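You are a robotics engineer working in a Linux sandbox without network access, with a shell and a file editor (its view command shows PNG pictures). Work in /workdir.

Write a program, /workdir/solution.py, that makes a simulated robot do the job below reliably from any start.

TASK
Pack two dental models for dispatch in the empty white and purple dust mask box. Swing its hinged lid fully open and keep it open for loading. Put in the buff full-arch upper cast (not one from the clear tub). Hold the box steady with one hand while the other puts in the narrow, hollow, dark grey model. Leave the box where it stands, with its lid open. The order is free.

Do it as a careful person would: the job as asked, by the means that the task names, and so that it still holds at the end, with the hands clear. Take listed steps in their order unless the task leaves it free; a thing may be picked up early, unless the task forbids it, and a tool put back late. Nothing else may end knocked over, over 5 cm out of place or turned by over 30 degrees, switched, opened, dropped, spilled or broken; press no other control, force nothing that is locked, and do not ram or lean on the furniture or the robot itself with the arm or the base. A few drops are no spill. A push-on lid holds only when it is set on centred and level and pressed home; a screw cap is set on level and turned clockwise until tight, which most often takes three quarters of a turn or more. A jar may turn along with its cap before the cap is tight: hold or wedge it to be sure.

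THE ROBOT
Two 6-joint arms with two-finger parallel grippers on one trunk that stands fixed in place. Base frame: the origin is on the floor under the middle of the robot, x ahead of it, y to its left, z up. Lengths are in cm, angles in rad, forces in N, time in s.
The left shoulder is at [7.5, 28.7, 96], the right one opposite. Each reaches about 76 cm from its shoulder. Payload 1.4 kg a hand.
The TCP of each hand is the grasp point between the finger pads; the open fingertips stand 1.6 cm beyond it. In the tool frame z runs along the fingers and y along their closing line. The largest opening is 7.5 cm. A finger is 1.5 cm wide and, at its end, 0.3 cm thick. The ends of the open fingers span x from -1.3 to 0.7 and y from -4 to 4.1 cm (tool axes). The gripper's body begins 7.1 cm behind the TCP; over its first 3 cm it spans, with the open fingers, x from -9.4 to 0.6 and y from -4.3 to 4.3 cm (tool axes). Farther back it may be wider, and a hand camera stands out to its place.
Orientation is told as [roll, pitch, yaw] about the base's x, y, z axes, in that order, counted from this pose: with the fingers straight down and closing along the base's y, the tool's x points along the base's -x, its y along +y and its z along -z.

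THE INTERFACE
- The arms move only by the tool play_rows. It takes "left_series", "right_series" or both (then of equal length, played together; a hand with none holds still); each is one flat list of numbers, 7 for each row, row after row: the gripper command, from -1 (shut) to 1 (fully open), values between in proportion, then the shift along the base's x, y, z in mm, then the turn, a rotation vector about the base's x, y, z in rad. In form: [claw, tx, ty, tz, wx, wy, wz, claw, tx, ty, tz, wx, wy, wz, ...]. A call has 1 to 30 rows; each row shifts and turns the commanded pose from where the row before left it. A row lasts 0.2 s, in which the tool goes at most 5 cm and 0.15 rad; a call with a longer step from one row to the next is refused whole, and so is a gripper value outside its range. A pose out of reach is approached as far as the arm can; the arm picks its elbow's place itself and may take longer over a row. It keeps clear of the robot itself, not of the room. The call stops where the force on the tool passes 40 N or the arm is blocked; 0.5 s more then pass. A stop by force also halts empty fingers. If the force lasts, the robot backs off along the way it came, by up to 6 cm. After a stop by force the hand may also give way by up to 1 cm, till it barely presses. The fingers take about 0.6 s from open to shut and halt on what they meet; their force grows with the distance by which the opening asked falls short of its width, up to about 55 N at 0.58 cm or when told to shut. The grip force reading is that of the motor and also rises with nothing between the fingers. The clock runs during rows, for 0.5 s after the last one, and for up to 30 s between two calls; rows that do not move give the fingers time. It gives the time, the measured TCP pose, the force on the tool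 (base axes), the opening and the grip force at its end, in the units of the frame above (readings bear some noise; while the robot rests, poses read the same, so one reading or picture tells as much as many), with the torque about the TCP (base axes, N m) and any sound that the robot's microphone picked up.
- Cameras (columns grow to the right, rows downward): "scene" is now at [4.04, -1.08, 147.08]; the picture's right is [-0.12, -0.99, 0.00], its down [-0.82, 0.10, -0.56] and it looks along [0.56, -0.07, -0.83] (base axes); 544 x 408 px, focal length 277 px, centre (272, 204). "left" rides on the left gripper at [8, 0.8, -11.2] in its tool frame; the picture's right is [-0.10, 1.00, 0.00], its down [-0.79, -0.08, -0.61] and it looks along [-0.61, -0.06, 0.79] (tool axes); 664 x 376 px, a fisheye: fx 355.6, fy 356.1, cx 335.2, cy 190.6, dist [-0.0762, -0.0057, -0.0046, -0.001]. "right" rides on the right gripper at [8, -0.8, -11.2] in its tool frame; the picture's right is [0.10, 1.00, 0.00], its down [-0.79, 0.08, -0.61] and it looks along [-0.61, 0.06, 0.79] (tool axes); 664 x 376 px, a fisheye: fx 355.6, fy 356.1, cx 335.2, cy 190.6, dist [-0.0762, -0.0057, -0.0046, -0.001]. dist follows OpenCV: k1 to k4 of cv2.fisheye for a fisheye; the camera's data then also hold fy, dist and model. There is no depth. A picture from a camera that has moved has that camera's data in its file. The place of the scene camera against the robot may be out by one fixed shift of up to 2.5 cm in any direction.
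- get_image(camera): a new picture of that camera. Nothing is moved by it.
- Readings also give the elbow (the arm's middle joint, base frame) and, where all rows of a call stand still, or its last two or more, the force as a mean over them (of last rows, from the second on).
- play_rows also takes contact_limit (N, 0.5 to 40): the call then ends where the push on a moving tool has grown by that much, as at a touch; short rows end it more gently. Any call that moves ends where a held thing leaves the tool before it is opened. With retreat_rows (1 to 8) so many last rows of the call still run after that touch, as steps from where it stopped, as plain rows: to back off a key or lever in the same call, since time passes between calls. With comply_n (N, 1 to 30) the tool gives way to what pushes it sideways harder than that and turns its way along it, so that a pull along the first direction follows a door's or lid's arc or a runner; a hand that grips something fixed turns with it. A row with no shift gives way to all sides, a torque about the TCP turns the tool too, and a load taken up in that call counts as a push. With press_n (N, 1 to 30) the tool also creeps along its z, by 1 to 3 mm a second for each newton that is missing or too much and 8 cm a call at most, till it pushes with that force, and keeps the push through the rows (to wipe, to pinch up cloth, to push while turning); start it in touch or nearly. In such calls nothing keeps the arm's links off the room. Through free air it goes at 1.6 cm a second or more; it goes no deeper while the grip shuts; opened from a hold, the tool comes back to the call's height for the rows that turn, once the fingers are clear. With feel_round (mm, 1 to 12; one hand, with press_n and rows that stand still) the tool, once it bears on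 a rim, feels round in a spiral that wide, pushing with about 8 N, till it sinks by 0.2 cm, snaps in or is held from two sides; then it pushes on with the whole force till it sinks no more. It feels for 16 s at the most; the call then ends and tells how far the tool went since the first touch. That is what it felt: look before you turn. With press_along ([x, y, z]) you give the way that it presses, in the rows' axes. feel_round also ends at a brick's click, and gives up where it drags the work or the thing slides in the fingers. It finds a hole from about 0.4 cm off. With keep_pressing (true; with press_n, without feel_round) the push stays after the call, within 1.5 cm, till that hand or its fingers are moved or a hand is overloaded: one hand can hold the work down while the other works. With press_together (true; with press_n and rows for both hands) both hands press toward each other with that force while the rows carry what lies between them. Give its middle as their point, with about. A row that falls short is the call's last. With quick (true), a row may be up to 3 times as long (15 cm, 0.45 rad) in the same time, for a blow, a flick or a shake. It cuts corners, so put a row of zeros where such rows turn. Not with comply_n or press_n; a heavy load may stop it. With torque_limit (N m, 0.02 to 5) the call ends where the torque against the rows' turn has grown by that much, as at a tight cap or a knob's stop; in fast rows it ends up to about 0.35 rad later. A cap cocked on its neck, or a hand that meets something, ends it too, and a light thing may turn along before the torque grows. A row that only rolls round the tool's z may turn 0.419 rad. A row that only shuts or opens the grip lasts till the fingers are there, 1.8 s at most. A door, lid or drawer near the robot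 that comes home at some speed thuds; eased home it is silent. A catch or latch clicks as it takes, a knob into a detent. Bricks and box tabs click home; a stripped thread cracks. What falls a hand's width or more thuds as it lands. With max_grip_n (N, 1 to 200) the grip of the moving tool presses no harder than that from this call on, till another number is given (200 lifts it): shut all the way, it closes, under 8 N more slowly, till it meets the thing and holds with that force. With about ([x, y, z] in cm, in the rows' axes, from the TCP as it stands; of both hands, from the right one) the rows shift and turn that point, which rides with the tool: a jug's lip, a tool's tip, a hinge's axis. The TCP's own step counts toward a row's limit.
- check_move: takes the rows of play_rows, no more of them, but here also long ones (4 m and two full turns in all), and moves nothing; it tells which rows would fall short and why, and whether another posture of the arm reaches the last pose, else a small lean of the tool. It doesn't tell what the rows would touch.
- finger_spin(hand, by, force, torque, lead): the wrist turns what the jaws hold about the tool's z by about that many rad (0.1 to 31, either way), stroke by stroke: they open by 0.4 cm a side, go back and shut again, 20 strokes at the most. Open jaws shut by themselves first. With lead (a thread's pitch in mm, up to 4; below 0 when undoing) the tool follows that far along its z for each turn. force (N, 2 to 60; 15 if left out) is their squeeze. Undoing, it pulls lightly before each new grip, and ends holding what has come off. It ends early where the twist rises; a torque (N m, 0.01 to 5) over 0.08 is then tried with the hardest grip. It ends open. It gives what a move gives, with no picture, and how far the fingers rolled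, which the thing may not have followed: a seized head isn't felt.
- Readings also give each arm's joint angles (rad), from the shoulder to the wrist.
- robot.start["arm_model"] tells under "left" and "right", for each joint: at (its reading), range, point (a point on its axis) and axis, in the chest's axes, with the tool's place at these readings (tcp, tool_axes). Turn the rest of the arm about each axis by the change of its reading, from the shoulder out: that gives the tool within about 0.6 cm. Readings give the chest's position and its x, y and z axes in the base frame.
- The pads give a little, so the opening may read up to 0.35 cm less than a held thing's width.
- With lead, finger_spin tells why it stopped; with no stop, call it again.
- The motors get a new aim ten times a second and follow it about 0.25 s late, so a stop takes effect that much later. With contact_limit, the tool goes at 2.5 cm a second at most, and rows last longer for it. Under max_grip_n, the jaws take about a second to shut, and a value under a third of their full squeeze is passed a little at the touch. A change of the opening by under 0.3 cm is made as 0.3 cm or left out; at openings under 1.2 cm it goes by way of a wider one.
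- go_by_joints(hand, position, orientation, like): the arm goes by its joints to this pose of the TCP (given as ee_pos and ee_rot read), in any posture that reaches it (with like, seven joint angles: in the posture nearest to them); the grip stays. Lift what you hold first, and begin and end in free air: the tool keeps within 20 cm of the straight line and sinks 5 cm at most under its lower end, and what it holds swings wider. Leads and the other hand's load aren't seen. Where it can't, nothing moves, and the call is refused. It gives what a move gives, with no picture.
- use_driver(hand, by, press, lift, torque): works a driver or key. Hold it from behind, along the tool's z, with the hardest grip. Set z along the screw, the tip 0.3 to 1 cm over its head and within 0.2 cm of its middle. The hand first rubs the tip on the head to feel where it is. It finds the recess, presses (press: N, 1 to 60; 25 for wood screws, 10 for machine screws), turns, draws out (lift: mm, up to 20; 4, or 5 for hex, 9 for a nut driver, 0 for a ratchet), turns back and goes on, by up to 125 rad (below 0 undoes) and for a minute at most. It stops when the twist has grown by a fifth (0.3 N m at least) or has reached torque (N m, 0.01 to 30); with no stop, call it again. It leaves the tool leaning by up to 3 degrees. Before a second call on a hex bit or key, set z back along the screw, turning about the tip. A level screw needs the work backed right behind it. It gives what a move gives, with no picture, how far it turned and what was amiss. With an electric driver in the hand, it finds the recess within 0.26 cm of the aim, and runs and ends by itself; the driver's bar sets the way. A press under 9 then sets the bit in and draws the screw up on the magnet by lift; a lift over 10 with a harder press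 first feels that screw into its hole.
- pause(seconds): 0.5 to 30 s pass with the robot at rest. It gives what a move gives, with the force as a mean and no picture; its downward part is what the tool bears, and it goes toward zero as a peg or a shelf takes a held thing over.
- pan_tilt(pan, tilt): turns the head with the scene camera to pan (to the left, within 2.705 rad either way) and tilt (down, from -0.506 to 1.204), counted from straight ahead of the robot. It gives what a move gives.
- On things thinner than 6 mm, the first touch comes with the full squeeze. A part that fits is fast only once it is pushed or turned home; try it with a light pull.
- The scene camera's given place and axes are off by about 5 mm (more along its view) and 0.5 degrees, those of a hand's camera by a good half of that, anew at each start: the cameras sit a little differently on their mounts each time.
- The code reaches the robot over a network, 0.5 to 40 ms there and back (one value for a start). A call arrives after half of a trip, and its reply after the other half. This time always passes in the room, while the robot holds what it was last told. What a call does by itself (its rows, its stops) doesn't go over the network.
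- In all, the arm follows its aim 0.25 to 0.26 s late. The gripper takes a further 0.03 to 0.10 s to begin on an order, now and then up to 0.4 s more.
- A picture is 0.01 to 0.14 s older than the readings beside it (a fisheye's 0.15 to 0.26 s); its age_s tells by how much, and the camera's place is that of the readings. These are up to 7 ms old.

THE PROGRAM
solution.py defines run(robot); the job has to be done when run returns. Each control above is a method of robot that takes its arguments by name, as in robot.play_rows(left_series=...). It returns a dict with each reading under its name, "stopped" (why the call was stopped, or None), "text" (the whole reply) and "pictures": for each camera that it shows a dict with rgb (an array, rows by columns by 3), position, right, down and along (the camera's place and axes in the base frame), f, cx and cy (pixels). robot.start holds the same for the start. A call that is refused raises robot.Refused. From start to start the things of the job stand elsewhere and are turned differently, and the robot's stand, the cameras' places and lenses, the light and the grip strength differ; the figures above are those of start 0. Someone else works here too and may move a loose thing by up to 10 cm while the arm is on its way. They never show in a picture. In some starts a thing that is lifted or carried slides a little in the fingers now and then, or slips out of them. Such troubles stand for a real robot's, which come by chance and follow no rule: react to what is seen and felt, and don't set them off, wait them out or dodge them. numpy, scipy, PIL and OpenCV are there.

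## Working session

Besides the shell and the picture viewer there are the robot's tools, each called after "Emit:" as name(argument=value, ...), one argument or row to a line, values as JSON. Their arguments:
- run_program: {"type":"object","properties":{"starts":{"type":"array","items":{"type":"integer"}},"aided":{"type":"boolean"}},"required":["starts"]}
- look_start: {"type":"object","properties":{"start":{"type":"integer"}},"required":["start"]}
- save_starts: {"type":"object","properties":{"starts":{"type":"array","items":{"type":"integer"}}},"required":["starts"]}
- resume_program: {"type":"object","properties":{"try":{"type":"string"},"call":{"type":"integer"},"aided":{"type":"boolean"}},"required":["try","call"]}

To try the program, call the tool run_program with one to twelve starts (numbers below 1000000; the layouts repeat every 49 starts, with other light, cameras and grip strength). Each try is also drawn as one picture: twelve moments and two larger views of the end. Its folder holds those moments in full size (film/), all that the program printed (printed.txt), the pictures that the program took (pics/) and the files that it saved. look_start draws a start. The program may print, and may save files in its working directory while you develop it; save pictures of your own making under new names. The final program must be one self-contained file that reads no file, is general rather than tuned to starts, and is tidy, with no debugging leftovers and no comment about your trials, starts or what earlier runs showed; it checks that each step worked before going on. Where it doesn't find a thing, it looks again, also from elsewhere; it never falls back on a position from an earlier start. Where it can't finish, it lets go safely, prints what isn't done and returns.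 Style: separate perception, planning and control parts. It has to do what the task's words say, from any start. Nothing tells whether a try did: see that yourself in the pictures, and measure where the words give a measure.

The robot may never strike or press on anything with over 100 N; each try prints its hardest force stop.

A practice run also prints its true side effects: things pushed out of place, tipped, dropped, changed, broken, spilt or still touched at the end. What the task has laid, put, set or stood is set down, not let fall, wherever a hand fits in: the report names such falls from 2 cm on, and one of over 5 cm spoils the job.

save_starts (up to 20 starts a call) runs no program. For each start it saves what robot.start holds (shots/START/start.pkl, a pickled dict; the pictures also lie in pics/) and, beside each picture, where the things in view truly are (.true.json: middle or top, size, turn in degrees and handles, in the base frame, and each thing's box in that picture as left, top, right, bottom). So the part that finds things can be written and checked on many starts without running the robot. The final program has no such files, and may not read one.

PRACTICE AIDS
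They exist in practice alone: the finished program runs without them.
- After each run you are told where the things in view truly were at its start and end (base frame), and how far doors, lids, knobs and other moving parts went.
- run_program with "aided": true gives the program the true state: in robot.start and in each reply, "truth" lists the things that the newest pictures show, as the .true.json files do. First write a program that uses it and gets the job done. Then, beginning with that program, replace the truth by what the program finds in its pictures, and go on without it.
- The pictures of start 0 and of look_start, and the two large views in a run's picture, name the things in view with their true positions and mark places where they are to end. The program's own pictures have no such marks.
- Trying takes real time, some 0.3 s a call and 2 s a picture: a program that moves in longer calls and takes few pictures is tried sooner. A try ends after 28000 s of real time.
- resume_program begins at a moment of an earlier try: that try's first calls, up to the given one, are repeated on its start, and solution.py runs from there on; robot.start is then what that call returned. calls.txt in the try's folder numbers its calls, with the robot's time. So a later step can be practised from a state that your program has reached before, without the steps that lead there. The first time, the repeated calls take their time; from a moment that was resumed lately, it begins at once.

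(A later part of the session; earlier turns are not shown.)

```bash
cd /workdir && cat src/b_things.py && cat src/d_control.py
```

```text
# ---------------------------------------------------------------- the models and the clutter

def ramp(value, low, high):
    return np.clip((value - low) / (high - low), 0, 1)


def disc(radius):
    return cv2.getStructuringElement(cv2.MORPH_ELLIPSE, (2 * int(radius) + 1,) * 2)


@dataclass(frozen=True)
class Find:
    """A thing's pose, how well its outline fits the picture, and how much of it was in sight."""
    pose: tuple
    fit: float
    in_sight: float


class Top:
    """A picture redrawn on a level plane through the models' middles, with colours against the bare bench."""
    LEVEL = BENCH_Z + Shape.MIDDLE

    def __init__(self, view, offset, box, low, high, step):
        camera = view.camera(offset)
        self.eye, self.low, self.step = camera[0], np.array(low, float), step
        xs, ys = (np.arange(a, b, step) for a, b in zip(low, high))
        self.places = np.stack(np.meshgrid(xs, ys, [self.LEVEL]), -1)[:, :, 0]
        colours = view.sample(np.dstack([view.light, view.red, view.blue, ~view.own]), view.pixels(self.places, camera))
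        local = compose(inverse(box.pose), camera)
        on_box = box_surface(local[0], unit(self.places - self.eye) @ box.pose[1], box.lid)[1] > 0
        hidden = cv2.dilate(np.uint8(on_box), disc(0.7 / step))
        self.free = (colours[..., 3] > 0.99) & (hidden == 0) & ((self.places - self.eye) @ camera[1][:, 2] > 1)
        light, self.red, self.blue = np.moveaxis(colours[..., :3] - self._bare_bench(colours[..., :3]), -1, 0)
        self.shade = -light

    def cells(self, points):
        """Where points show on the plane, as (column, row)."""
        scale = (self.eye[2] - self.LEVEL) / np.maximum(self.eye[2] - points[..., 2:], 0.5)
        return (self.eye[:2] + (points[..., :2] - self.eye[:2]) * scale - self.low) / self.step

    def _bare_bench(self, colours):
        """The colour that the bench would have at each place with nothing on it."""
        skip = max(1, round(1.0 / self.step))
        coarse, free = colours[::skip, ::skip], self.free[::skip, ::skip]
        bright = ndimage.percentile_filter(np.where(free, coarse[..., 0], -9), 85, 15)
        plain = free & (coarse[..., 0] > bright - 0.35) & (coarse[..., 0] > -0.8)
        for width, slack in ((7, 0.15), (4, 0.07), (3, 0.0)):
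            weight = plain[..., None] + 1e-6 * free[..., None] + 1e-12
            bare = (ndimage.gaussian_filter(coarse * weight, (width, width, 0), truncate=8)
                    / ndimage.gaussian_filter(weight, (width, width, 0), truncate=8))
            plain = free & (np.abs(coarse - bare) < [0.25, slack, slack]).all(-1)
        return cv2.resize(np.float32(bare), None, fx=skip, fy=skip)[:len(colours), :colours.shape[1]]

    def likeness(self, shape):
        """How much each place has the colour of a thing, from 0 to 1."""
        red, blue = (cv2.GaussianBlur(channel, (0, 0), 0.1 / self.step) for channel in (self.red, self.blue))
        if shape is CAST:
            nearby = cv2.dilate(cv2.GaussianBlur(-blue * self.free, (0, 0), 0.4 / self.step), disc(1.0 / self.step))
            return ramp(-blue / np.clip(nearby, 0.3, 0.5), 0.38, 0.55) * ramp(red, -0.06, 0.0) * self.free
        grey = ramp(blue - red, 0.42, 0.3) * ramp(red + blue, 0.55, 0.4) * ramp(blue, -0.2, -0.1)
        return ramp(self.shade, 0.15, 0.3) * ramp(red + blue + 0.09 * self.shade, 0.08, 0.14) * grey * self.free

    def silhouette(self, shape, pose, corner, size):
        rings = np.round((self.cells(carried(pose, shape.corners)) - corner) * 8).astype(np.int32)
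        image = np.zeros(size, np.uint8)
        following = np.roll(rings, -1, axis=1)
        for side in np.stack([rings[:-1], following[:-1], following[1:], rings[1:]], 2).reshape(-1, 4, 2):
            cv2.fillConvexPoly(image, side, 1, cv2.LINE_8, 3)
        for ring in rings[[0, -1]]:
            cv2.fillPoly(image, [ring], 1, cv2.LINE_8, 3)
        return image

    def finds(self, shape):
        """The thing's best pose in each patch of its colour and size, best first."""
        likeness = self.likeness(shape)
        patches = cv2.morphologyEx(np.uint8(likeness > 0.5), cv2.MORPH_OPEN, disc(0.35 / self.step))
        count, labels, stats, middles = cv2.connectedComponentsWithStats(cv2.morphologyEx(patches, cv2.MORPH_CLOSE, disc(0.3 / self.step)))
        found = [self._fit(shape, likeness, labels == k, middles[k]) for k in range(1, count)
                 if 5 < stats[k, cv2.CC_STAT_AREA] * self.step ** 2 < 90]
        return sorted(found, key=lambda find: -find.fit)

    def _fit(self, shape, likeness, patch, middle):
        reach = int(8 / self.step)
        corner = np.maximum(np.round(middle).astype(int) - reach, 0)
        window = np.s_[corner[1]:corner[1] + 2 * reach, corner[0]:corner[0] + 2 * reach]
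        free = np.float32(self.free[window])
        seen = np.float32(np.maximum(likeness[window], patch[window] * 0.8) * cv2.dilate(np.uint8(patch[window]), disc(2.0 / self.step)))

        def posed(rest, x, y, yaw):
            return compose((np.array([x, y, BENCH_Z]), about(2, yaw)), shape.rests[rest])

        def overlap(rest, values):
            image = self.silhouette(shape, posed(rest, *values), corner, free.shape)
            both, drawn = (seen * image).sum(), (free * image).sum()
            in_sight = drawn / max(image.sum(), 1)
            return both / (seen.sum() + drawn - both) - 0.15 * (1 - in_sight) - 0.04 * (rest > 0), in_sight

        def climb(rest, values, steps):
            best = overlap(rest, values)[0]
            for step in steps:
                for change in np.vstack([np.eye(3), -np.eye(3)]) * [step, step, step / 2.5]:
                    while (score := overlap(rest, values + change)[0]) > best:
                        best, values = score, values + change
            return best, rest, values

        x, y = self.low + middle * self.step
        guesses = [(overlap(rest, (x, y, yaw))[0], rest, np.array([x, y, yaw]))
                   for rest in range(len(shape.rests)) for yaw in np.arange(0, 2 * np.pi, np.pi / 8)]
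        guesses.sort(key=lambda guess: -guess[0])
        guesses = [guess for guess in guesses if guess[1] == 0][:4] + [guess for guess in guesses if guess[1]][:6]
        climbs = sorted((climb(*guess[1:], (0.5, 0.25)) for guess in guesses), key=lambda result: -result[0])
        fit, rest, values = max((climb(*result[1:], (0.15, 0.08, 0.05)) for result in climbs[:3]), key=lambda result: result[0])
        return Find(posed(rest, *values), float(fit), float(overlap(rest, values)[1]))

    @cached_property
    def strewn(self):
        """The patches, numbered, where something other than the bare bench shows beyond its front edge."""
        detail = np.abs(self.shade - cv2.GaussianBlur(self.shade, (0, 0), 0.6 / self.step)) > 0.05
        busy = cv2.GaussianBlur(np.float32(detail & self.free), (0, 0), 1.0 / self.step) > 0.5
        odd = self.free & ((np.hypot(self.red, self.blue) > 0.13) | (self.shade > 0.6) | busy)
        lines = np.flatnonzero(((detail | odd)[:, self.places[0, :, 0] < 45]).mean(0) > 0.55)
        odd[:, :lines.max(initial=0) + int(1.5 / self.step)] = False
        odd = cv2.morphologyEx(np.uint8(odd), cv2.MORPH_OPEN, disc(0.6 / self.step))
        return ndimage.label(ndimage.binary_fill_holes(cv2.morphologyEx(odd, cv2.MORPH_CLOSE, disc(1.2 / self.step))))[0]

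    def alone(self, shape, find):
        """How much of the patch that a find lies in is the thing itself: little for a part of a jar or a heap."""
        image = self.silhouette(shape, find.pose, 0, self.free.shape)
        patch = np.isin(self.strewn, np.setdiff1d(self.strewn[image > 0], [0])) | (image > 0)
        return float((patch & (cv2.dilate(image, disc(1.2 / self.step)) > 0)).sum() / max(patch.sum(), 1))

    def best_find(self, shape, box):
        """The likeliest find in a picture of the whole bench: one that fits, stands alone and is near the box."""
        def merit(find):
            remote = max(np.linalg.norm(find.pose[0] - box.middle) - 35, 0)
            return find.fit + 0.6 * self.alone(shape, find) - 0.025 * remote

        find = max(self.finds(shape), key=merit, default=None)
        return find if find and merit(find) > 1.15 else None

    def clutter(self, box, things):
        """A distance field of all else on the bench, each taken to stand as tall as its outline allows."""
        tall = self.strewn > 0
        for number in range(1, self.strewn.max() + 1):
            patch = self.strewn == number
            is_cloth = patch.sum() * self.step ** 2 > 90 and np.percentile(self.blue[patch], 40) > 0.2
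            tall &= ~(patch & is_cloth)
        corner = np.array([*self.low - 4, BENCH_Z - 4.5])
        spots = corner + np.moveaxis(np.indices((*np.ceil(np.array(tall.shape[::-1]) * self.step + 8).astype(int), 22)), 0, -1)
        rows_columns = np.moveaxis(self.cells(spots[:, :, 5:14])[..., ::-1], -1, 0)
        shows, hidden = (ndimage.map_coordinates(np.uint8(mask), rows_columns, order=0) > 0 for mask in (tall, ~self.free))
        standing = np.logical_and.accumulate(shows | hidden, axis=2)
        solid = np.zeros(spots.shape[:3], bool)
        solid[:, :, 5:14] = np.logical_or.accumulate((standing & shows)[..., ::-1], axis=2)[..., ::-1]
        x, y, _ = np.moveaxis(carried(inverse(box.pose), spots[:, :, 0]), -1, 0)
        solid[corner_distance(np.abs(x) - HALF_LENGTH, np.abs(y) - HALF_WIDTH) < 3.0] = False
        for position, _ in things.values():
            solid[np.linalg.norm(spots[:, :, 0, :2] - position[:2], axis=-1) < 6.5] = False
        return Field(solid, corner, 1.0) if solid.any() else None


def seen_in_box(view, offset, box, shape):
    """Where a thing shows on the box's floor (base frame), or None."""
    step = 0.2
    xs, ys = (np.arange(0.6 - half, half - 0.6, step) for half in (HALF_LENGTH, HALF_WIDTH))
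    places = np.stack(np.meshgrid(xs, ys, [Shape.MIDDLE + 0.5]), -1)[:, :, 0]
    camera = compose(inverse(box.pose), view.camera(offset))
    rays = places - camera[0]
    light, blue, free = np.moveaxis(view.sample(np.dstack([view.light, view.blue, ~view.own]), view.pixels(places, camera)), -1, 0)
    free = (free > 0.99) & (box_surface(camera[0], unit(rays), box.lid)[0] > np.linalg.norm(rays, axis=-1))
    free = ndimage.binary_erosion(free, iterations=2, border_value=1)
    if not free.any():
        return None
    alike = blue < -0.25 if shape is CAST else (light < np.percentile(light[free], 85) - 0.8) & (blue > -0.1)
    alike = cv2.morphologyEx(np.uint8(alike & free), cv2.MORPH_OPEN, disc(0.4 / step)) > 0
    return carried(box.pose, places[alike].mean(0)[None])[0] - 0.5 * UP if alike.sum() * step ** 2 > 3 else None

# =====================================================================================
# Control: the arms follow ways in joint space, each joint led by its friction
# =====================================================================================

JOINT_FRICTION = np.radians([0.16, 0.0, 0.29, 0.22, 0.26, 0.2])
FRICTION_PER_CM_OF_REACH = np.radians([0.0, 0.0125, 0.0, 0.0, 0.0, 0.0])
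ROWS_PER_CALL = 30


class Setback(Exception):
    """A step did not work out."""


class Arm:
    """What one arm was last told, and how its joints trail that. Its joint angles are as the motors read them."""

    def __init__(self, side, joints):
        self.side, self.claw = side, 1.0
        self.restart(joints)

    def restart(self, joints):
        self.aim, self.heading, self.sag = joints, np.zeros(6), np.zeros(6)

    def lead(self, joints):
        """How far the command must be ahead of the joints for them to get there."""
        reach = np.linalg.norm((pose_at(self.side, joints)[0] - SHOULDER[self.side])[:2])
        return self.sag + (JOINT_FRICTION + FRICTION_PER_CM_OF_REACH * reach) * self.heading

    def rows(self, way):
        """One row for each posture of a way after its first."""
        aims, passed = [self.aim], way[0]
        for before, joints in zip(way, way[1:]):
            moved = np.abs(joints - passed) > 0.002
            self.heading, passed = np.where(moved, np.sign(joints - passed), self.heading), np.where(moved, joints, passed)
            self.sag = self.sag * np.exp(-np.abs(joints - before).max() / 0.6)
            aims.append(joints + self.lead(joints))
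        self.aim = aims[-1]
        places, axes = pose_at(self.side, np.array(aims))
        return np.hstack([10 * np.diff(places, axis=0), turn_between(axes[:-1], axes[1:])])

    def learn(self, joints):
        """Take note of where a free motion came to rest."""
        self.sag = np.clip(self.sag + self.aim - joints - self.lead(joints), -0.03, 0.03)


class Body:
    """The robot's arms, grippers and cameras. Its joints and poses are the true ones, as far as they are known."""

    def __init__(self, robot):
        self.robot, self.reading = robot, robot.start
        self.arms = {side: Arm(side, self.read_joints(side)) for side in SIDES}
        self.biases = {side: Bias(side) for side in SIDES}
        self.mounts = {}

    def read_joints(self, side):
        return np.delete(np.array(self.reading[f"{side}_joint angles"], float), 2)

    def joints(self, side):
        return self.read_joints(side) + self.biases[side].local

    def pose(self, side):
        return pose_at(side, self.joints(side))

    def gap(self, side):
        return float(self.reading[f"{side}_finger_gap"])

    def view(self, camera):
        picture = self.robot.get_image(camera=camera)["pictures"][camera]
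        arms = [arm_bulk(side, self.joints(side), round(self.gap(side))) for side in SIDES if side != camera]
        if camera not in SIDES:
            return View(picture, arms)
        tool = (np.array(self.reading[f"{camera}_ee_pos"], float),
                Rotation.from_euler("xyz", self.reading[f"{camera}_ee_rot"]).as_matrix() @ FINGERS_DOWN)
        hand = tool, self.read_joints(camera), self.gap(camera)
        if camera not in self.mounts:
            self.mounts[camera] = mount_shift(View(picture, arms, *hand))
        return View(picture, arms, *hand, self.mounts[camera])

    def turn_head(self, pan, tilt):
        self.reading = self.robot.pan_tilt(pan=pan, tilt=tilt)

    def _play(self, rows, **options):
        """Play rows of the hands together, splitting any that is too long."""
        longest = np.max([np.maximum(np.linalg.norm(part[:, :3], axis=1) / 48, np.linalg.norm(part[:, 3:], axis=1) / 0.145)
                          for part in rows.values()], 0)
        pieces = np.maximum(np.ceil(longest), 1).astype(int)
        series = {side: np.insert((part / pieces[:, None]).repeat(pieces, 0), 0, self.arms[side].claw, axis=1)
                  for side, part in rows.items()}
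        for begin in range(0, pieces.sum(), ROWS_PER_CALL):
            call = {f"{side}_series": part[begin:begin + ROWS_PER_CALL].ravel().tolist() for side, part in series.items()}
            self.reading = self.robot.play_rows(**call, **options)
            if self.reading["stopped"]:
                break
        astray = any(np.abs(self.arms[side].aim - self.read_joints(side)).max() > 0.2 for side in rows)
        if self.reading["stopped"] or astray:
            for side in rows:
                self.arms[side].restart(self.read_joints(side))
            raise Setback(self.reading["stopped"] or "an arm fell short of its aim")

    def follow(self, ways, pace=3.5, free=True):
        """Move along ways given as equally many postures for each side, at a pace in cm a row, gently at both ends."""
        knots = np.arange(len(next(iter(ways.values()))))
        fine = np.linspace(0, knots[-1], 40 * knots[-1] + 1)

        def postures(side, at):
            return np.stack([np.interp(at, knots, column) for column in np.array(ways[side]).T], 1)

        travel = np.zeros(len(fine) - 1)
        for side in ways:
            place, axes = pose_at(side, postures(side, fine))
            travel = np.max([travel, np.linalg.norm(np.diff(place, axis=0), axis=1),
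                             28 * np.linalg.norm(turn_between(axes[:-1], axes[1:]), axis=1)], 0)
        done = np.cumsum(travel)
        effort = np.concatenate([[0], np.cumsum(travel / np.minimum(pace, 0.6 + 0.3 * np.minimum(done, done[-1] - done)) + 1e-9)])
        at = np.interp(np.linspace(0, effort[-1], int(effort[-1]) + 2), effort, fine)
        self._play({side: self.arms[side].rows(postures(side, np.append(at, at[-1])) - self.biases[side].local) for side in ways})
        for side in ways if free else ():
            self.arms[side].learn(self.read_joints(side))

    def set_gap(self, gaps, force=200, rows=2):
        """Open or shut fingers to these gaps, pressing no harder than force."""
        for side, gap in gaps.items():
            self.arms[side].claw = 2 * gap / FULL_GAP - 1
        self._play({side: np.zeros((rows, 6)) for side in gaps}, max_grip_n=force)
```

```bash
cd /workdir && sed -n 1,300p src/c_plan.py
```

```text
# =====================================================================================
# Planning: poses and paths are found by search; a cost of 1 is the edge of what is sound
# =====================================================================================

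AXES_LOW, AXES_HIGH = [-0.5, -1.2, -2.0], [1.6, 1.2, 2.0]
PAD_SPOT = np.array([-0.7, 0.0, 0.6])
PINCH_GAP = 2.8

# The top edges of the box: outward normal, distance from the middle, half length.
EDGES = {"front": (np.array([0.0, -1, 0]), HALF_WIDTH, HALF_LENGTH), "hinge": (np.array([0.0, 1, 0]), HALF_WIDTH, HALF_LENGTH),
         "head": (np.array([1.0, 0, 0]), HALF_LENGTH, HALF_WIDTH), "foot": (np.array([-1.0, 0, 0]), HALF_LENGTH, HALF_WIDTH)}

# The long edges of the shut fingers: where each begins at the tip, and its direction.
TIP_CORNERS, _BEHIND = (np.array([(x, sign * thick, z) for x in (low, high) for sign in (-1, 1)])
                        for z, low, high, thick in FINGER[[0, 2]])
FINGER_LINES = unit(_BEHIND - TIP_CORNERS)


def shortfall(value, wanted, least):
    """0 where a value is as wanted, 1 where it is just bearable, and rising steeply beyond."""
    share = np.maximum((wanted - value) / (wanted - least), 0)
    return np.minimum(share, 1) ** 2 + 12 * np.maximum(share - 1, 0)


def angle_between(a, b):
    return np.arccos(np.clip((unit(a) * unit(b)).sum(-1), -1, 1))


def shifted(pose, step):
    return pose[0] + step, pose[1]


def stacked(poses):
    return np.concatenate([pose[0] for pose in poses]), np.concatenate([pose[1] for pose in poses])


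def first(pose):
    return pose[0][0], pose[1][0]


def repeated(pose, count=1):
    return np.broadcast_to(pose[0], (count, 3)), np.broadcast_to(pose[1], (count, 3, 3))


@dataclass(frozen=True)
class Move:
    """A pose at which the fingers do their work, and the straight way out from it."""
    pose: tuple
    out: np.ndarray

    def at(self, step):
        return shifted(self.pose, step * self.out)

    def on(self, frame):
        """The same move seen from outside the frame that it is given in."""
        return Move(compose(frame, self.pose), frame[1] @ self.out)


class Search:
    """Differential evolution. The trial maps rows of parameters to their costs and what they stand for."""

    def __init__(self, trial, low, high, rng, size=64, seeds=()):
        self.trial, self.low, self.high, self.rng = trial, np.array(low, float), np.array(high, float), rng
        rows = np.vstack([rng.uniform(low, high, (6 * size, len(low))), *seeds])
        costs = np.concatenate([trial(part)[0] for part in np.array_split(rows, 6)])
        best = np.argsort(costs)[:size]
        self.rows, self.costs = rows[best], costs[best]

    @property
    def cost(self):
        return float(self.costs.min())

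    def advance(self, rounds, enough=0.0):
        rng, size = self.rng, len(self.rows)
        for _ in range(rounds):
            if self.cost < enough:
                break
            leaders = self.rows[np.argsort(self.costs)[rng.integers(0, size // 6, size)]]
            one, two = self.rows[rng.integers(0, size, (2, size))]
            rows = self.rows + rng.uniform(0.3, 0.9, (size, 1)) * (leaders - self.rows + one - two)
            rows = np.where(rng.random(rows.shape) < rng.uniform(0.5, 1.0, (size, 1)), rows, self.rows)
            rows = (self.rows + np.clip(2 * rows - self.rows, 2 * self.low - self.rows, 2 * self.high - self.rows)) / 2
            costs = self.trial(rows)[0]
            better = costs < self.costs
            self.rows[better], self.costs[better] = rows[better], costs[better]
        return self

    def result(self):
        return self.trial(self.rows[[np.argmin(self.costs)]])[1](self.cost)


def best_of(searches, rounds):
    """Run the searches side by side, drop the worse half again and again, and give the winner's result."""
    while True:
        searches = sorted((search.advance(rounds) for search in searches), key=lambda search: search.cost)
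        if len(searches) == 1:
            return searches[0].result()
        searches = searches[:len(searches) // 2]


@dataclass(frozen=True)
class Room:
    """What the planner knows: the box, each arm's joint biases, loose things, other clutter and resting arms."""
    box: Box
    biases: dict
    things: dict
    clutter: Field = None
    arms: dict = None

    def without(self, shape):
        return replace(self, things={other: pose for other, pose in self.things.items() if other is not shape})

    def axes(self, side, target, angles):
        """Tool axes for lean, sway and roll as seen from the shoulder toward a target."""
        away = target - SHOULDER[side]
        return tool_axes(np.arctan2(away[..., 1], away[..., 0]), *angles.T)

    def with_arm(self, side, joints, gap):
        return replace(self, arms={**self.arms, side: (joints, gap)})

    def posture(self, side, pose):
        """The joint angles for poses, and what their nearness to the arm's limits costs."""
        joints, spare = joints_for(side, pose)
        read = joints - self.biases[side]
        room = np.minimum(read - JOINT_LOW, JOINT_HIGH - read).min(-1)
        return joints, shortfall(spare, 1.5, 0.25) + shortfall(room, 0.2, 0.05)

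    def distances(self, locate, lid):
        """The distances of points to each obstacle; locate gives their coordinates in any frame."""
        point = locate((np.zeros(3), np.eye(3)))
        found = {"bench": point[2] - BENCH_Z, "walls": walls_distance(*locate(self.box.pose)),
                 "trunk": np.maximum.reduce([point[0] - TRUNK_FRONT, np.abs(point[1]) - TRUNK_HALF_WIDTH, point[2] - TRUNK_TOP]),
                 "lid": lid_distance(*locate(compose(self.box.pose, lid_pose(lid))))}
        if self.clutter:
            found["clutter"] = self.clutter(*point)
        found.update((shape, shape.field(*locate(pose))) for shape, pose in self.things.items())
        return found

    def gaps(self, pose, cloud, lid=None):
        """The gaps between the balls of a cloud, at many poses, and each obstacle."""
        found = self.distances(lambda frame: coordinates(compose(inverse(frame), pose), cloud.centres),
                               self.box.lid if lid is None else lid)
        return {name: distance - cloud.radii for name, distance in found.items()}

    def arm_gap(self, side, joints, gap, lid=None):
        """The least gap from the forearm to the room, and from the arm to the other arm, less its margin."""
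        balls = arm_balls(arm_chain(side, joints)[1])
        found = self.distances(lambda frame: np.moveaxis(carried(inverse(frame), balls), -1, 0),
                               self.box.lid if lid is None else lid)
        least = np.min([(distance - ARM_RADII).min(1) for name, distance in found.items() if name != "trunk"], 0)
        if self.arms:
            other = arm_bulk(OTHER[side], *self.arms[OTHER[side]])
            least = np.minimum(least, apart(arm_bulk(side, joints, gap), other) - 1.0)
        return least

    def cost(self, side, pose, gap, wanted=1.0, least=0.4, cloud=None, lid=None, touch=None):
        """What poses cost for reach and closeness. touch maps an obstacle to the tool z beyond which it may be met."""
        cloud = cloud or hand_cloud(gap)
        joints, cost = self.posture(side, pose)
        gaps = self.gaps(pose, cloud, lid)
        for name, z in (touch or {}).items():
            gaps[name] = gaps[name] + 9 * (cloud.centres[:, 2] > z)
        gaps["bench"] += np.where(cloud.centres[:, 2] > 0, 0.4, 0).astype(np.float32)
        return cost + crowding(gaps, wanted, least) + shortfall(self.arm_gap(side, joints, gap, lid), wanted + 0.7, least)


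def crowding(gaps, wanted, least):
    near = np.minimum.reduce(list(gaps.values()))
    return shortfall(near.min(1), wanted, least) + 0.2 * np.maximum(least - near, 0).sum(1)


def apart(one, other):
    """The least gap between two sets of balls."""
    a, b = np.float32(one[0]), np.float32(other[0])
    squares = (a * a).sum(-1)[..., :, None] + (b * b).sum(-1)[..., None, :] - 2 * a @ transposed(b)
    return (np.sqrt(np.maximum(squares, 0)) - np.float32(one[1][:, None] + other[1])).min((-1, -2))


def over_poses(costs, count):
    """Join the costs of several poses of each of count candidates."""
    costs = costs.reshape(-1, count)
    return costs.max(0) + 0.3 * costs.mean(0)


# ---------------------------------------------------------------- free motion

def plan_path(room, side, start, goal, gap, rng, load=None):
    """Joint angles along a clear way between two postures, and its cost."""
    cloud = hand_cloud(gap, 1.5)
    cloud = cloud if load is None else cloud.joined(load)

    def clearance(joints):
        pose = pose_at(side, joints)
        near = np.minimum.reduce(list(room.gaps(pose, cloud).values()))
        return np.minimum(near.min(1), room.arm_gap(side, joints, gap)), pose[0]

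    end_gaps, ends = clearance(np.array([start, goal]))

    def judge(joints):
        gaps, places = clearance(joints.reshape(-1, 6))
        wanted = (end_gaps - 0.15 + 0.35 * np.linalg.norm(places[:, None] - ends, axis=-1)).min(1).clip(None, 2.5)
        cost = shortfall(gaps - wanted, 0, -0.15 - 0.4 * np.maximum(wanted, 0)) + shortfall(places[:, 0], 17, 12)
        cost += shortfall(joints.reshape(-1, 6)[:, 2], 0.41, 0.36)
        travel = np.linalg.norm(np.diff(places.reshape(joints.shape[:2] + (3,)), axis=1), axis=-1)
        return over_poses(cost.reshape(len(joints), -1).T, len(joints)), travel.sum(1)

    def through(knots, count):
        shares = ((np.arange(count) + 1) / count)[:, None]
        legs = knots[:, :-1, None] + shares * np.diff(knots, axis=1)[:, :, None]
        return legs.reshape(len(knots), -1, 6)

    def trial(rows, count):
        vias = np.clip(np.array([start, goal]) + rows.reshape(-1, 2, 6),
                       JOINT_LOW + room.biases[side] + 0.04, JOINT_HIGH + room.biases[side] - 0.04)
        knots = np.concatenate([np.broadcast_to(start, (len(rows), 1, 6)), vias, np.broadcast_to(goal, (len(rows), 1, 6))], 1)
        cost, travel = judge(through(knots, count))
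        return cost + 0.004 * travel + 0.1 * np.abs(np.diff(knots, axis=1)).sum((1, 2)), lambda _: knots[0]

    best = judge(through(np.array([[start, goal]]), 60))[0][0], np.array([start, goal])
    for count, scale in ((8, 0.25), (14, 0.5), (20, 0.9)):
        if best[0] < 0.3:
            break
        search = Search(lambda rows: trial(rows, count), [-scale] * 12, [scale] * 12, rng, 36,
                        [rng.normal(size=(40, 12)) * scale / 4])
        knots = search.advance(40).result()
        best = min(best, (judge(through(knots[None], 40))[0][0], knots), key=lambda pair: pair[0])
    return best[1], best[0]


def plan_look(room, side, target, distance, gap, rng, toward=None, load=None):
    """A pose from which the hand's camera sees a target just above the fingers, and its cost."""
    cloud = hand_cloud(gap, 1.5)
    cloud = cloud if load is None else cloud.joined(load)

    def trial(rows):
        raised, aside, farther = rows[:, 3:].T
        axes = room.axes(side, target, rows[:, :3])
        sight = unit(np.stack([np.sin(raised - LENS_TILT), aside, np.cos(raised - LENS_TILT)], 1))
        pose = target - turned(axes, LENS + sight * distance * farther[:, None]), axes
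        cost = room.cost(side, pose, gap, 3.5, 1.5, cloud) + shortfall(-turned(axes, sight)[:, 2], 0.75, 0.3)
        cost += 2 * (farther - 1) ** 2 + 8 * (raised - 0.22) ** 2 + aside ** 2
        cost += 0.05 * (rows[:, 1:3] ** 2).sum(1) if toward is None else 0.3 * ((axes - toward) ** 2).sum((1, 2))
        return cost, lambda total: (first(pose), total)

    return Search(trial, AXES_LOW + [0.1, -0.3, 0.9], AXES_HIGH + [0.3, 0.3, 1.7], rng, 40).advance(30).result()


# ---------------------------------------------------------------- the lid

def edge_point(name, along):
    """Points on a top edge of the box; along runs with the box's x or y."""
    normal, distance, _ = EDGES[name]
    return normal * distance + np.abs(normal[[1, 0, 2]]) * along[:, None] + UP * (RIM + CARD)


def lean_on_edge(point, normal, axes, depth):
    """Lay the shut fingers across a level edge with their tip some depth below it, on the normal's side.

    Gives the pose, how far the touching face leans from upright over the edge, and the cost of a poor overlap.
    """
    corners, lines = TIP_CORNERS @ transposed(axes), FINGER_LINES @ transposed(axes)
    below = (depth + turned(axes, TIP)[:, 2])[:, None] - corners[..., 2]
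    runs = below / np.maximum(lines[..., 2], 0.1)
    crossings = corners + runs[..., None] * lines
    pick = np.arange(len(axes)), np.argmin(crossings @ normal, 1)
    slope = np.arctan2(-lines[pick] @ normal, lines[pick][:, 2])
    cost = shortfall(below[pick], 1.2, 0.6) + shortfall(runs[pick], 1.6, 0.9) + shortfall(runs[pick], 2.8, 4.0)
    return (point - crossings[pick], axes), slope, cost


@dataclass(frozen=True)
class Contact:
    """Shut fingers on an edge of the box (box frame): their pose, the place they touch, and how they press and let go."""
    pose: tuple
    point: np.ndarray
    press: np.ndarray
    away: np.ndarray

    def following(self, angle):
        """The pose that keeps the touched place of the lid once the lid has opened by an angle."""
        on_lid = self.point - lid_pose(0.0)[0]
        return shifted(self.pose, turned(lid_pose(angle)[1], on_lid) - on_lid)


@dataclass(frozen=True)
class Crack:
    contacts: dict
    angle: float
    cost: float


def plan_crack(room, rng):
    """Both hands squeeze the top of the shut box between them and lift the lid by friction."""
    room = replace(room, arms=None)
    to_box = inverse(room.box.pose)

    def trial(rows, edges):
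        angle = rows[:, 0]
        own = dict(zip(SIDES, (rows[:, 1:7], rows[:, 7:])))
```

```bash
cd /workdir && sed -n 300,600p src/c_plan.py
```

```text
        own = dict(zip(SIDES, (rows[:, 1:7], rows[:, 7:])))
        points = {side: edge_point(edges[side], own[side][:, 0] * (EDGES[edges[side]][2] - 0.7)) for side in SIDES}
        cost, contacts, bulks = shortfall(angle, 0.7, 0.3) * 0.5, {}, []
        for side in SIDES:
            _, depth, down = own[side][:, :3].T
            normal, point = EDGES[edges[side]][0], points[side]
            axes = to_box[1] @ room.axes(side, carried(room.box.pose, point), own[side][:, 3:])
            pose, slope, overlap = lean_on_edge(point, normal, axes, depth)
            away = normal * np.cos(slope)[:, None] + UP * np.sin(slope)[:, None]
            press = unit(points[OTHER[side]] - point)
            cost = cost + overlap + shortfall((EDGES[edges[side]][2] - 0.7) * (1 - np.abs(own[side][:, 0])), 1.0, 0.1)
            if edges[side] == "hinge":
                press = unit(press - UP * down[:, None])
                cost += shortfall(slope, 0.2, 0.0) + shortfall(angle_between(press, -away), 0.3, 0.65) + 0.3 * down ** 2
            else:
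                cost += shortfall(slope, 0.27, 0.1) + shortfall(angle_between(press + 0.1 * UP, -away), 0.42, 0.75)
                cost += shortfall(HALF_WIDTH - point[:, 1], 6.5, 3.0)
            contacts[side] = Contact(pose, point, press, away)
            lids = np.concatenate([0 * angle, angle / 2, angle])
            poses = compose(room.box.pose, stacked([shifted(contacts[side].following(share * angle), press * 0.2)
                                                    for share in (0, 0.5, 1)]))
            cost += over_poses(room.cost(side, poses, 0.0, 0.9, 0.3, hand_cloud(0.0, 1.3), lids,
                                         {"walls": -3.5, "lid": -3.5}), len(rows))
            entry = shifted(pose, 1.2 * away - 1.4 * press)
            cost += 0.5 * room.posture(side, compose(room.box.pose, entry))[1]
            bulks.append(arm_bulk(side, joints_for(side, poses)[0], 0.0))
        cost += over_poses(shortfall(apart(*bulks), 3.5, 1.5), len(rows))
        return cost, lambda total: Crack({side: Contact(first(c.pose), c.point[0], c.press[0], c.away[0])
                                          for side, c in contacts.items()}, float(angle[0]), total)

    pairs = [("front", "hinge"), ("head", "foot"), ("head", "hinge"), ("foot", "hinge")]
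    low, high = [0.35] + 2 * ([-1, 0.6, 0] + AXES_LOW), [0.8] + 2 * ([1, 3, 1.6] + AXES_HIGH)
    return best_of([Search(lambda rows, edges=dict(zip(SIDES, pair[::order])): trial(rows, edges), low, high, rng)
                    for pair in pairs for order in (1, -1)], 45)


@dataclass(frozen=True)
class Stroke:
    """A fingertip's way under the lid (box frame), with the poses at which it comes in and leaves."""
    side: str
    entry: tuple
    poses: list
    leave: tuple
    angle: float
    cost: float


def under_lid(axes, spot, angle):
    """Shut fingers whose tip lies over a spot of the lid and that just touch its underside.

    Gives the pose in the box's frame, and how far the fingers would wedge against the lid's edges.
    """
    lid = lid_pose(angle)
    axes = transposed(lid[1]) @ axes
    place = np.pad(spot, ((0, 0), (0, 1))) - turned(axes, TIP)
    fingers = hand_cloud(0.0, 0.5)
    x, y, z = coordinates((place, axes), fingers.centres[fingers.centres[:, 2] > -3.6])
    beyond = np.maximum(np.maximum(np.abs(x) - HALF_LENGTH, -y - LID_DEPTH), 0)
    top = (z - 2.5 * beyond).max(1)
    wedge = (z - 0.6 * beyond).max(1) - top
    return compose(lid, (place - UP * top[:, None], axes)), wedge


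def plan_stroke(room, rng):
    """One fingertip swings the lid as far toward its stop as it can."""
    room = replace(room, arms=None)
    begin, full = room.box.lid, LID_STOP + 0.12

    def way(rows, side, count):
        shares = np.linspace(0, 1, count)[:, None]
        angles = begin + shares * (rows[:, 0] - begin)
        values = (rows[:, 1:6] + shares[..., None] * (rows[:, 6:11] - rows[:, 1:6])).reshape(-1, 5)
        axes = about(2, -room.box.yaw) @ room.axes(side, room.box.middle, values[:, 2:])
        return *under_lid(axes, values[:, :2], angles.ravel()), angles.ravel(), values[:, :2]

    def trial(rows, side):
        count = len(rows)
        poses, wedge, angles, spots = way(rows, side, 5)
        inset = np.minimum(HALF_LENGTH - np.abs(spots[:, 0]), spots[:, 1] + LID_DEPTH)
        cost = shortfall(wedge, 0.05, 1.2) + shortfall(inset, 1.9, 0.9) + shortfall(-spots[:, 1], 6.5, 3.5)
        cost += 0.002 * spots[:, 0] ** 2
        cost += room.cost(side, compose(room.box.pose, poses), 0.0, 1.0, 0.4, hand_cloud(0.0, 1.3), angles, {"lid": -3.6})
        ends = np.r_[:count, 4 * count:5 * count]
        clear = poses[0][ends] - 1.2 * lid_pose(angles[ends])[1][..., 2], poses[1][ends]
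        cost = over_poses(cost, count) + 1.5 * (full - rows[:, 0]) + 0.3 * (rows[:, 0] < full - 0.08)
        cost += over_poses(room.cost(side, compose(room.box.pose, clear), 0.0, 0.7, 0.3, hand_cloud(0.0, 1.3), angles[ends]), count)
        cost += 0.1 * ((rows[:, 6:11] - rows[:, 1:6]) ** 2 * [0.3, 0.3, 1, 1, 1]).sum(1)

        def result(total):
            steps = way(rows, side, 3 + int((rows[0, 0] - begin) / 0.07))[0]
            return Stroke(side, (clear[0][0], clear[1][0]), list(zip(*steps)), (clear[0][1], clear[1][1]), rows[0, 0], total)

        return cost, result

    low = [min(begin + 0.35, full - 0.01)] + 2 * ([-8.5, -8.5] + AXES_LOW)
    high = [full] + 2 * ([8.5, -3.5] + AXES_HIGH)
    steady = rng.uniform(low, high, (400, 11))
    steady[:, 6:] = steady[:, 1:6]
    return best_of([Search(lambda rows, side=side: trial(rows, side), low, high, rng, seeds=[half])
                    for side in SIDES for half in (steady[:200], steady[200:])], 40)


# ---------------------------------------------------------------- the models

@dataclass(frozen=True)
class Transfer:
    """A pick in the thing's frame, the thing's pose in the tool's frame, and a place in the box's frame."""
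    pick: Move
    held: tuple
    width: float
    place: Move
    fall: float
    cost: float


def way_out(axes, upright):
    """A direction between straight back and straight up that runs along the pads."""
    direction = UP * upright[:, None] - axes[..., 2] * (1 - upright[:, None])
    return unit(direction - axes[..., 1] * (direction * axes[..., 1]).sum(-1, keepdims=True))


PICK_LOW, PICK_HIGH = AXES_LOW + [-1.0, -1.0, 0, 0], AXES_HIGH + [1.0, 0.8, 1, 1]
PLACE_LOW, PLACE_HIGH = AXES_LOW + [-7.5, -3.0, 0.1, 0], AXES_HIGH + [7.5, 3.0, 4.5, 1]


def picking(room, side, shape, rows):
    """Grasps of a thing: their cost, the move, the thing's pose in the hand once gripped, and its width there."""
    thing = room.things[shape]
    axes = room.axes(side, thing[0], rows[:, :3])
    ends = carried(thing, shape.grips)
    spans = ends[:, 1] - ends[:, 0]
    alike = axes[..., 1] @ unit(spans).T
    index = np.minimum(rows[:, 6] * len(spans), len(spans) - 1).astype(int)
    span = spans[index] * np.sign(alike[np.arange(len(rows)), index])[:, None]
    middle = ends[index].mean(1)
    spot = PAD_SPOT + np.stack([rows[:, 3], 0 * rows[:, 3], rows[:, 4]], 1)
    pose = middle - turned(axes, spot), axes
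    x, _, z = np.moveaxis(carried(inverse(pose), ends[index]), -1, 0)
    low, high, _ = finger_section(z)
    cost = shortfall(np.min([FINGER[0, 0] - z, x - low, high - x], axis=(0, 2)), 0.8, 0.1)
    swing = np.cross(unit(span), axes[..., 1])
    cost += shortfall(angle_between(span, axes[..., 1]), 0.03, 0.45) + 0.08 * np.linalg.norm(middle - thing[0], axis=1)
    turn = rotation(swing)
    held = compose(inverse(pose), (middle + turned(turn, thing[0] - middle), turn @ thing[1]))
    out = way_out(axes, rows[:, 5])
    poses = stacked([shifted(pose, out * step) for step in (0, 2.0, 4.5)])
    cost += over_poses(room.cost(side, poses, shape.gap, 0.85, 0.4, hand_cloud(shape.gap, 1.2)), len(rows))
    return cost + shortfall(out[:, 2], 0.8, 0.4), Move(pose, out), held, np.linalg.norm(span, axis=1)


def placing(room, side, shape, held, gap, rows):
    """Ways to set a held thing down in the box: their cost, the move, and how far the thing then settles."""
    room = room.without(shape)
    centre = carried(room.box.pose, np.pad(rows[:, 3:5], ((0, 0), (0, 1))))
    axes = room.axes(side, centre, rows[:, :3])
    turn = axes @ held[1]
    centre[:, 2] += CARD + rows[:, 5] - (turn[:, 2] @ shape.skin.T).min(1)
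    pose = centre - turned(axes, held[0]), axes
    out = way_out(axes, rows[:, 6])
    steps = (0, 2.0, 4.5, 8.0)
    cost = over_poses(room.cost(side, stacked([shifted(pose, out * step) for step in steps]), gap, 1.0, 0.4,
                                hand_cloud(gap, 1.1)), len(rows))
    skin = stacked([(centre + out * step, turn) for step in steps])
    gaps = room.gaps(skin, Cloud(shape.skin, np.zeros(1, np.float32)))
    gaps.pop("bench")
    x, y, z = coordinates(compose(inverse(room.box.pose), skin), shape.skin)
    gaps["walls"] = corner_distance(np.minimum(HALF_LENGTH - np.abs(x), HALF_WIDTH - np.abs(y)) - CARD, z - RIM)
    cost += over_poses(crowding(gaps, 1.0, 0.35), len(rows))
    fall = centre[:, 2] - BENCH_Z - CARD - Shape.MIDDLE
    cost += 0.15 * fall + 1.5 * shortfall(fall, 1.2, 3.8) + 0.4 * np.clip(fall - 1.2, 0, 3) + 0.2 * (1 - turn[:, 2, 2])
    return cost + shortfall(out[:, 2], 0.7, 0.4), Move(pose, out), fall


def release_gap(width):
    return min(round(2 * (width + 0.9)) / 2, FULL_GAP)


def in_frame(frame, move):
    """The first of many moves, seen from a frame."""
    return Move(first(move.pose), move.out[0]).on(inverse(frame))


def plan_transfer(room, side, shape, rng, spot=None):
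    """A grasp of a thing together with its place in the box, near a spot along the box where one is wished."""
    gap = release_gap(np.linalg.norm(np.diff(shape.grips[0], axis=0)))

    def trial(rows):
        pick_cost, pick, held, width = picking(room, side, shape, rows[:, :7])
        place_cost, place, fall = placing(room, side, shape, held, gap, rows[:, 7:])
        cost = pick_cost + place_cost + (0 if spot is None else 0.12 * np.abs(rows[:, 10] - spot))
        return cost, lambda total: Transfer(in_frame(room.things[shape], pick), first(held), float(width[0]),
                                            in_frame(room.box.pose, place), float(fall[0]), total)

    searches = []
    for low, high in ((-2.0, 0.0), (0.0, 2.0)):
        bounds = (PICK_LOW[:2] + [low] + PICK_LOW[3:], PICK_HIGH[:2] + [high] + PICK_HIGH[3:])
        grasps = Search(lambda rows: picking(room, side, shape, rows), *bounds, rng).advance(10).rows
        for _ in range(2):
            seeds = np.hstack([grasps.repeat(4, 0), rng.uniform(PLACE_LOW, PLACE_HIGH, (4 * len(grasps), 7))])
            searches.append(Search(trial, PICK_LOW + PLACE_LOW, PICK_HIGH + PLACE_HIGH, rng, 48, [seeds]))
    return best_of(searches, 50)


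# ---------------------------------------------------------------- steadying the box

@dataclass(frozen=True)
class Hold:
    """A pinch of a wall, or with no gap a press on its rim (box frame)."""
    move: Move
    gap: float
    cost: float


def plan_holds(room, side, rng, needed):
    """The best pinch and presses on each free wall, best first, keeping out of a needed space (balls)."""

    def judged(name, rows, pose, gap, cost, touch):
        pose = compose(room.box.pose, pose)
        out = way_out(pose[1], rows[:, -1]) if gap else np.broadcast_to(UP, pose[0].shape)
        poses = stacked([shifted(pose, out * step) for step in (0, 2.0, 4.0)])
        cost = cost + over_poses(room.cost(side, poses, gap, 0.9, 0.4, hand_cloud(gap, 1.1), touch=touch), len(rows))
        cost += shortfall(EDGES[name][2] * (1 - np.abs(rows[:, 0])), 2.0, 0.8)
        intrusion = np.maximum(4 - apart(arm_bulk(side, joints_for(side, pose)[0], gap), needed), 0)
        return cost + 0.3 * intrusion, lambda _: Hold(in_frame(room.box.pose, Move(pose, out)), gap, float(cost[0]))

    def pinch(name, rows):
        point = edge_point(name, rows[:, 0] * EDGES[name][2]) - UP * rows[:, 1:2] - EDGES[name][0] * CARD / 2
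        axes = about(2, -room.box.yaw) @ room.axes(side, carried(room.box.pose, point), rows[:, 2:5])
        askew = np.arccos(np.abs(axes[..., 1] @ EDGES[name][0]).clip(0, 1))
        cost = shortfall(askew, 0.0, 0.13) + shortfall(rows[:, 1], 1.0, 0.3)
        return judged(name, rows, (point - turned(axes, PAD_SPOT), axes), PINCH_GAP, cost, None)

    def press(name, sign, rows):
        point = edge_point(name, rows[:, 0] * EDGES[name][2]) - UP * CARD
        axes = about(2, -room.box.yaw) @ room.axes(side, carried(room.box.pose, point), rows[:, 2:5])
        pose, slope, cost = lean_on_edge(point, sign * EDGES[name][0], axes, rows[:, 1])
        return judged(name, rows, pose, 0.0, cost + shortfall(slope, 1.0, 0.75) + 1.5, {"walls": -3.5})

    trials = [trial for name in ("front", "head", "foot")
              for trial in (partial(pinch, name), partial(press, name, 1), partial(press, name, -1))]
    searches = [Search(trial, [-1, 0.3] + AXES_LOW + [0], [1, 2.0] + AXES_HIGH + [1], rng, 40).advance(60) for trial in trials]
    return [search.result() for search in sorted(searches, key=lambda search: search.cost)]


@dataclass(frozen=True)
class Roles:
    """The hand that carries a thing and its plan, and how the other hand steadies the box, if it does."""
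    side: str
    transfer: Transfer
    hold: Hold = None

    @property
    def cost(self):
        return self.transfer.cost + (self.hold.cost if self.hold else 0)


def plan_roles(room, shape, rng, steadied, spot=None):
    """Share out the work of putting a thing into the box."""
    def posture(side, move):
        return joints_for(side, move.on(room.box.pose).pose)[0]

    best = None
    for side in sorted(SIDES, key=lambda side: np.linalg.norm(room.things[shape][0] - SHOULDER[side])):
        alone = plan_transfer(room, side, shape, rng, spot)
        holds = [None]
        if steadied:
            holds = plan_holds(room, OTHER[side], rng, arm_bulk(side, posture(side, alone.place), shape.gap))[:4]
        for hold in holds:
            roles = Roles(side, alone, hold)
            if best and roles.cost > best.cost - 0.5:
                continue
            if hold:
                shared = room.with_arm(OTHER[side], posture(OTHER[side], hold.move), hold.gap)
                roles = Roles(side, plan_transfer(shared, side, shape, rng, spot), hold)
            best = roles if best is None or roles.cost < best.cost else best
        if best.cost < 1.5:
            break
    return best
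```

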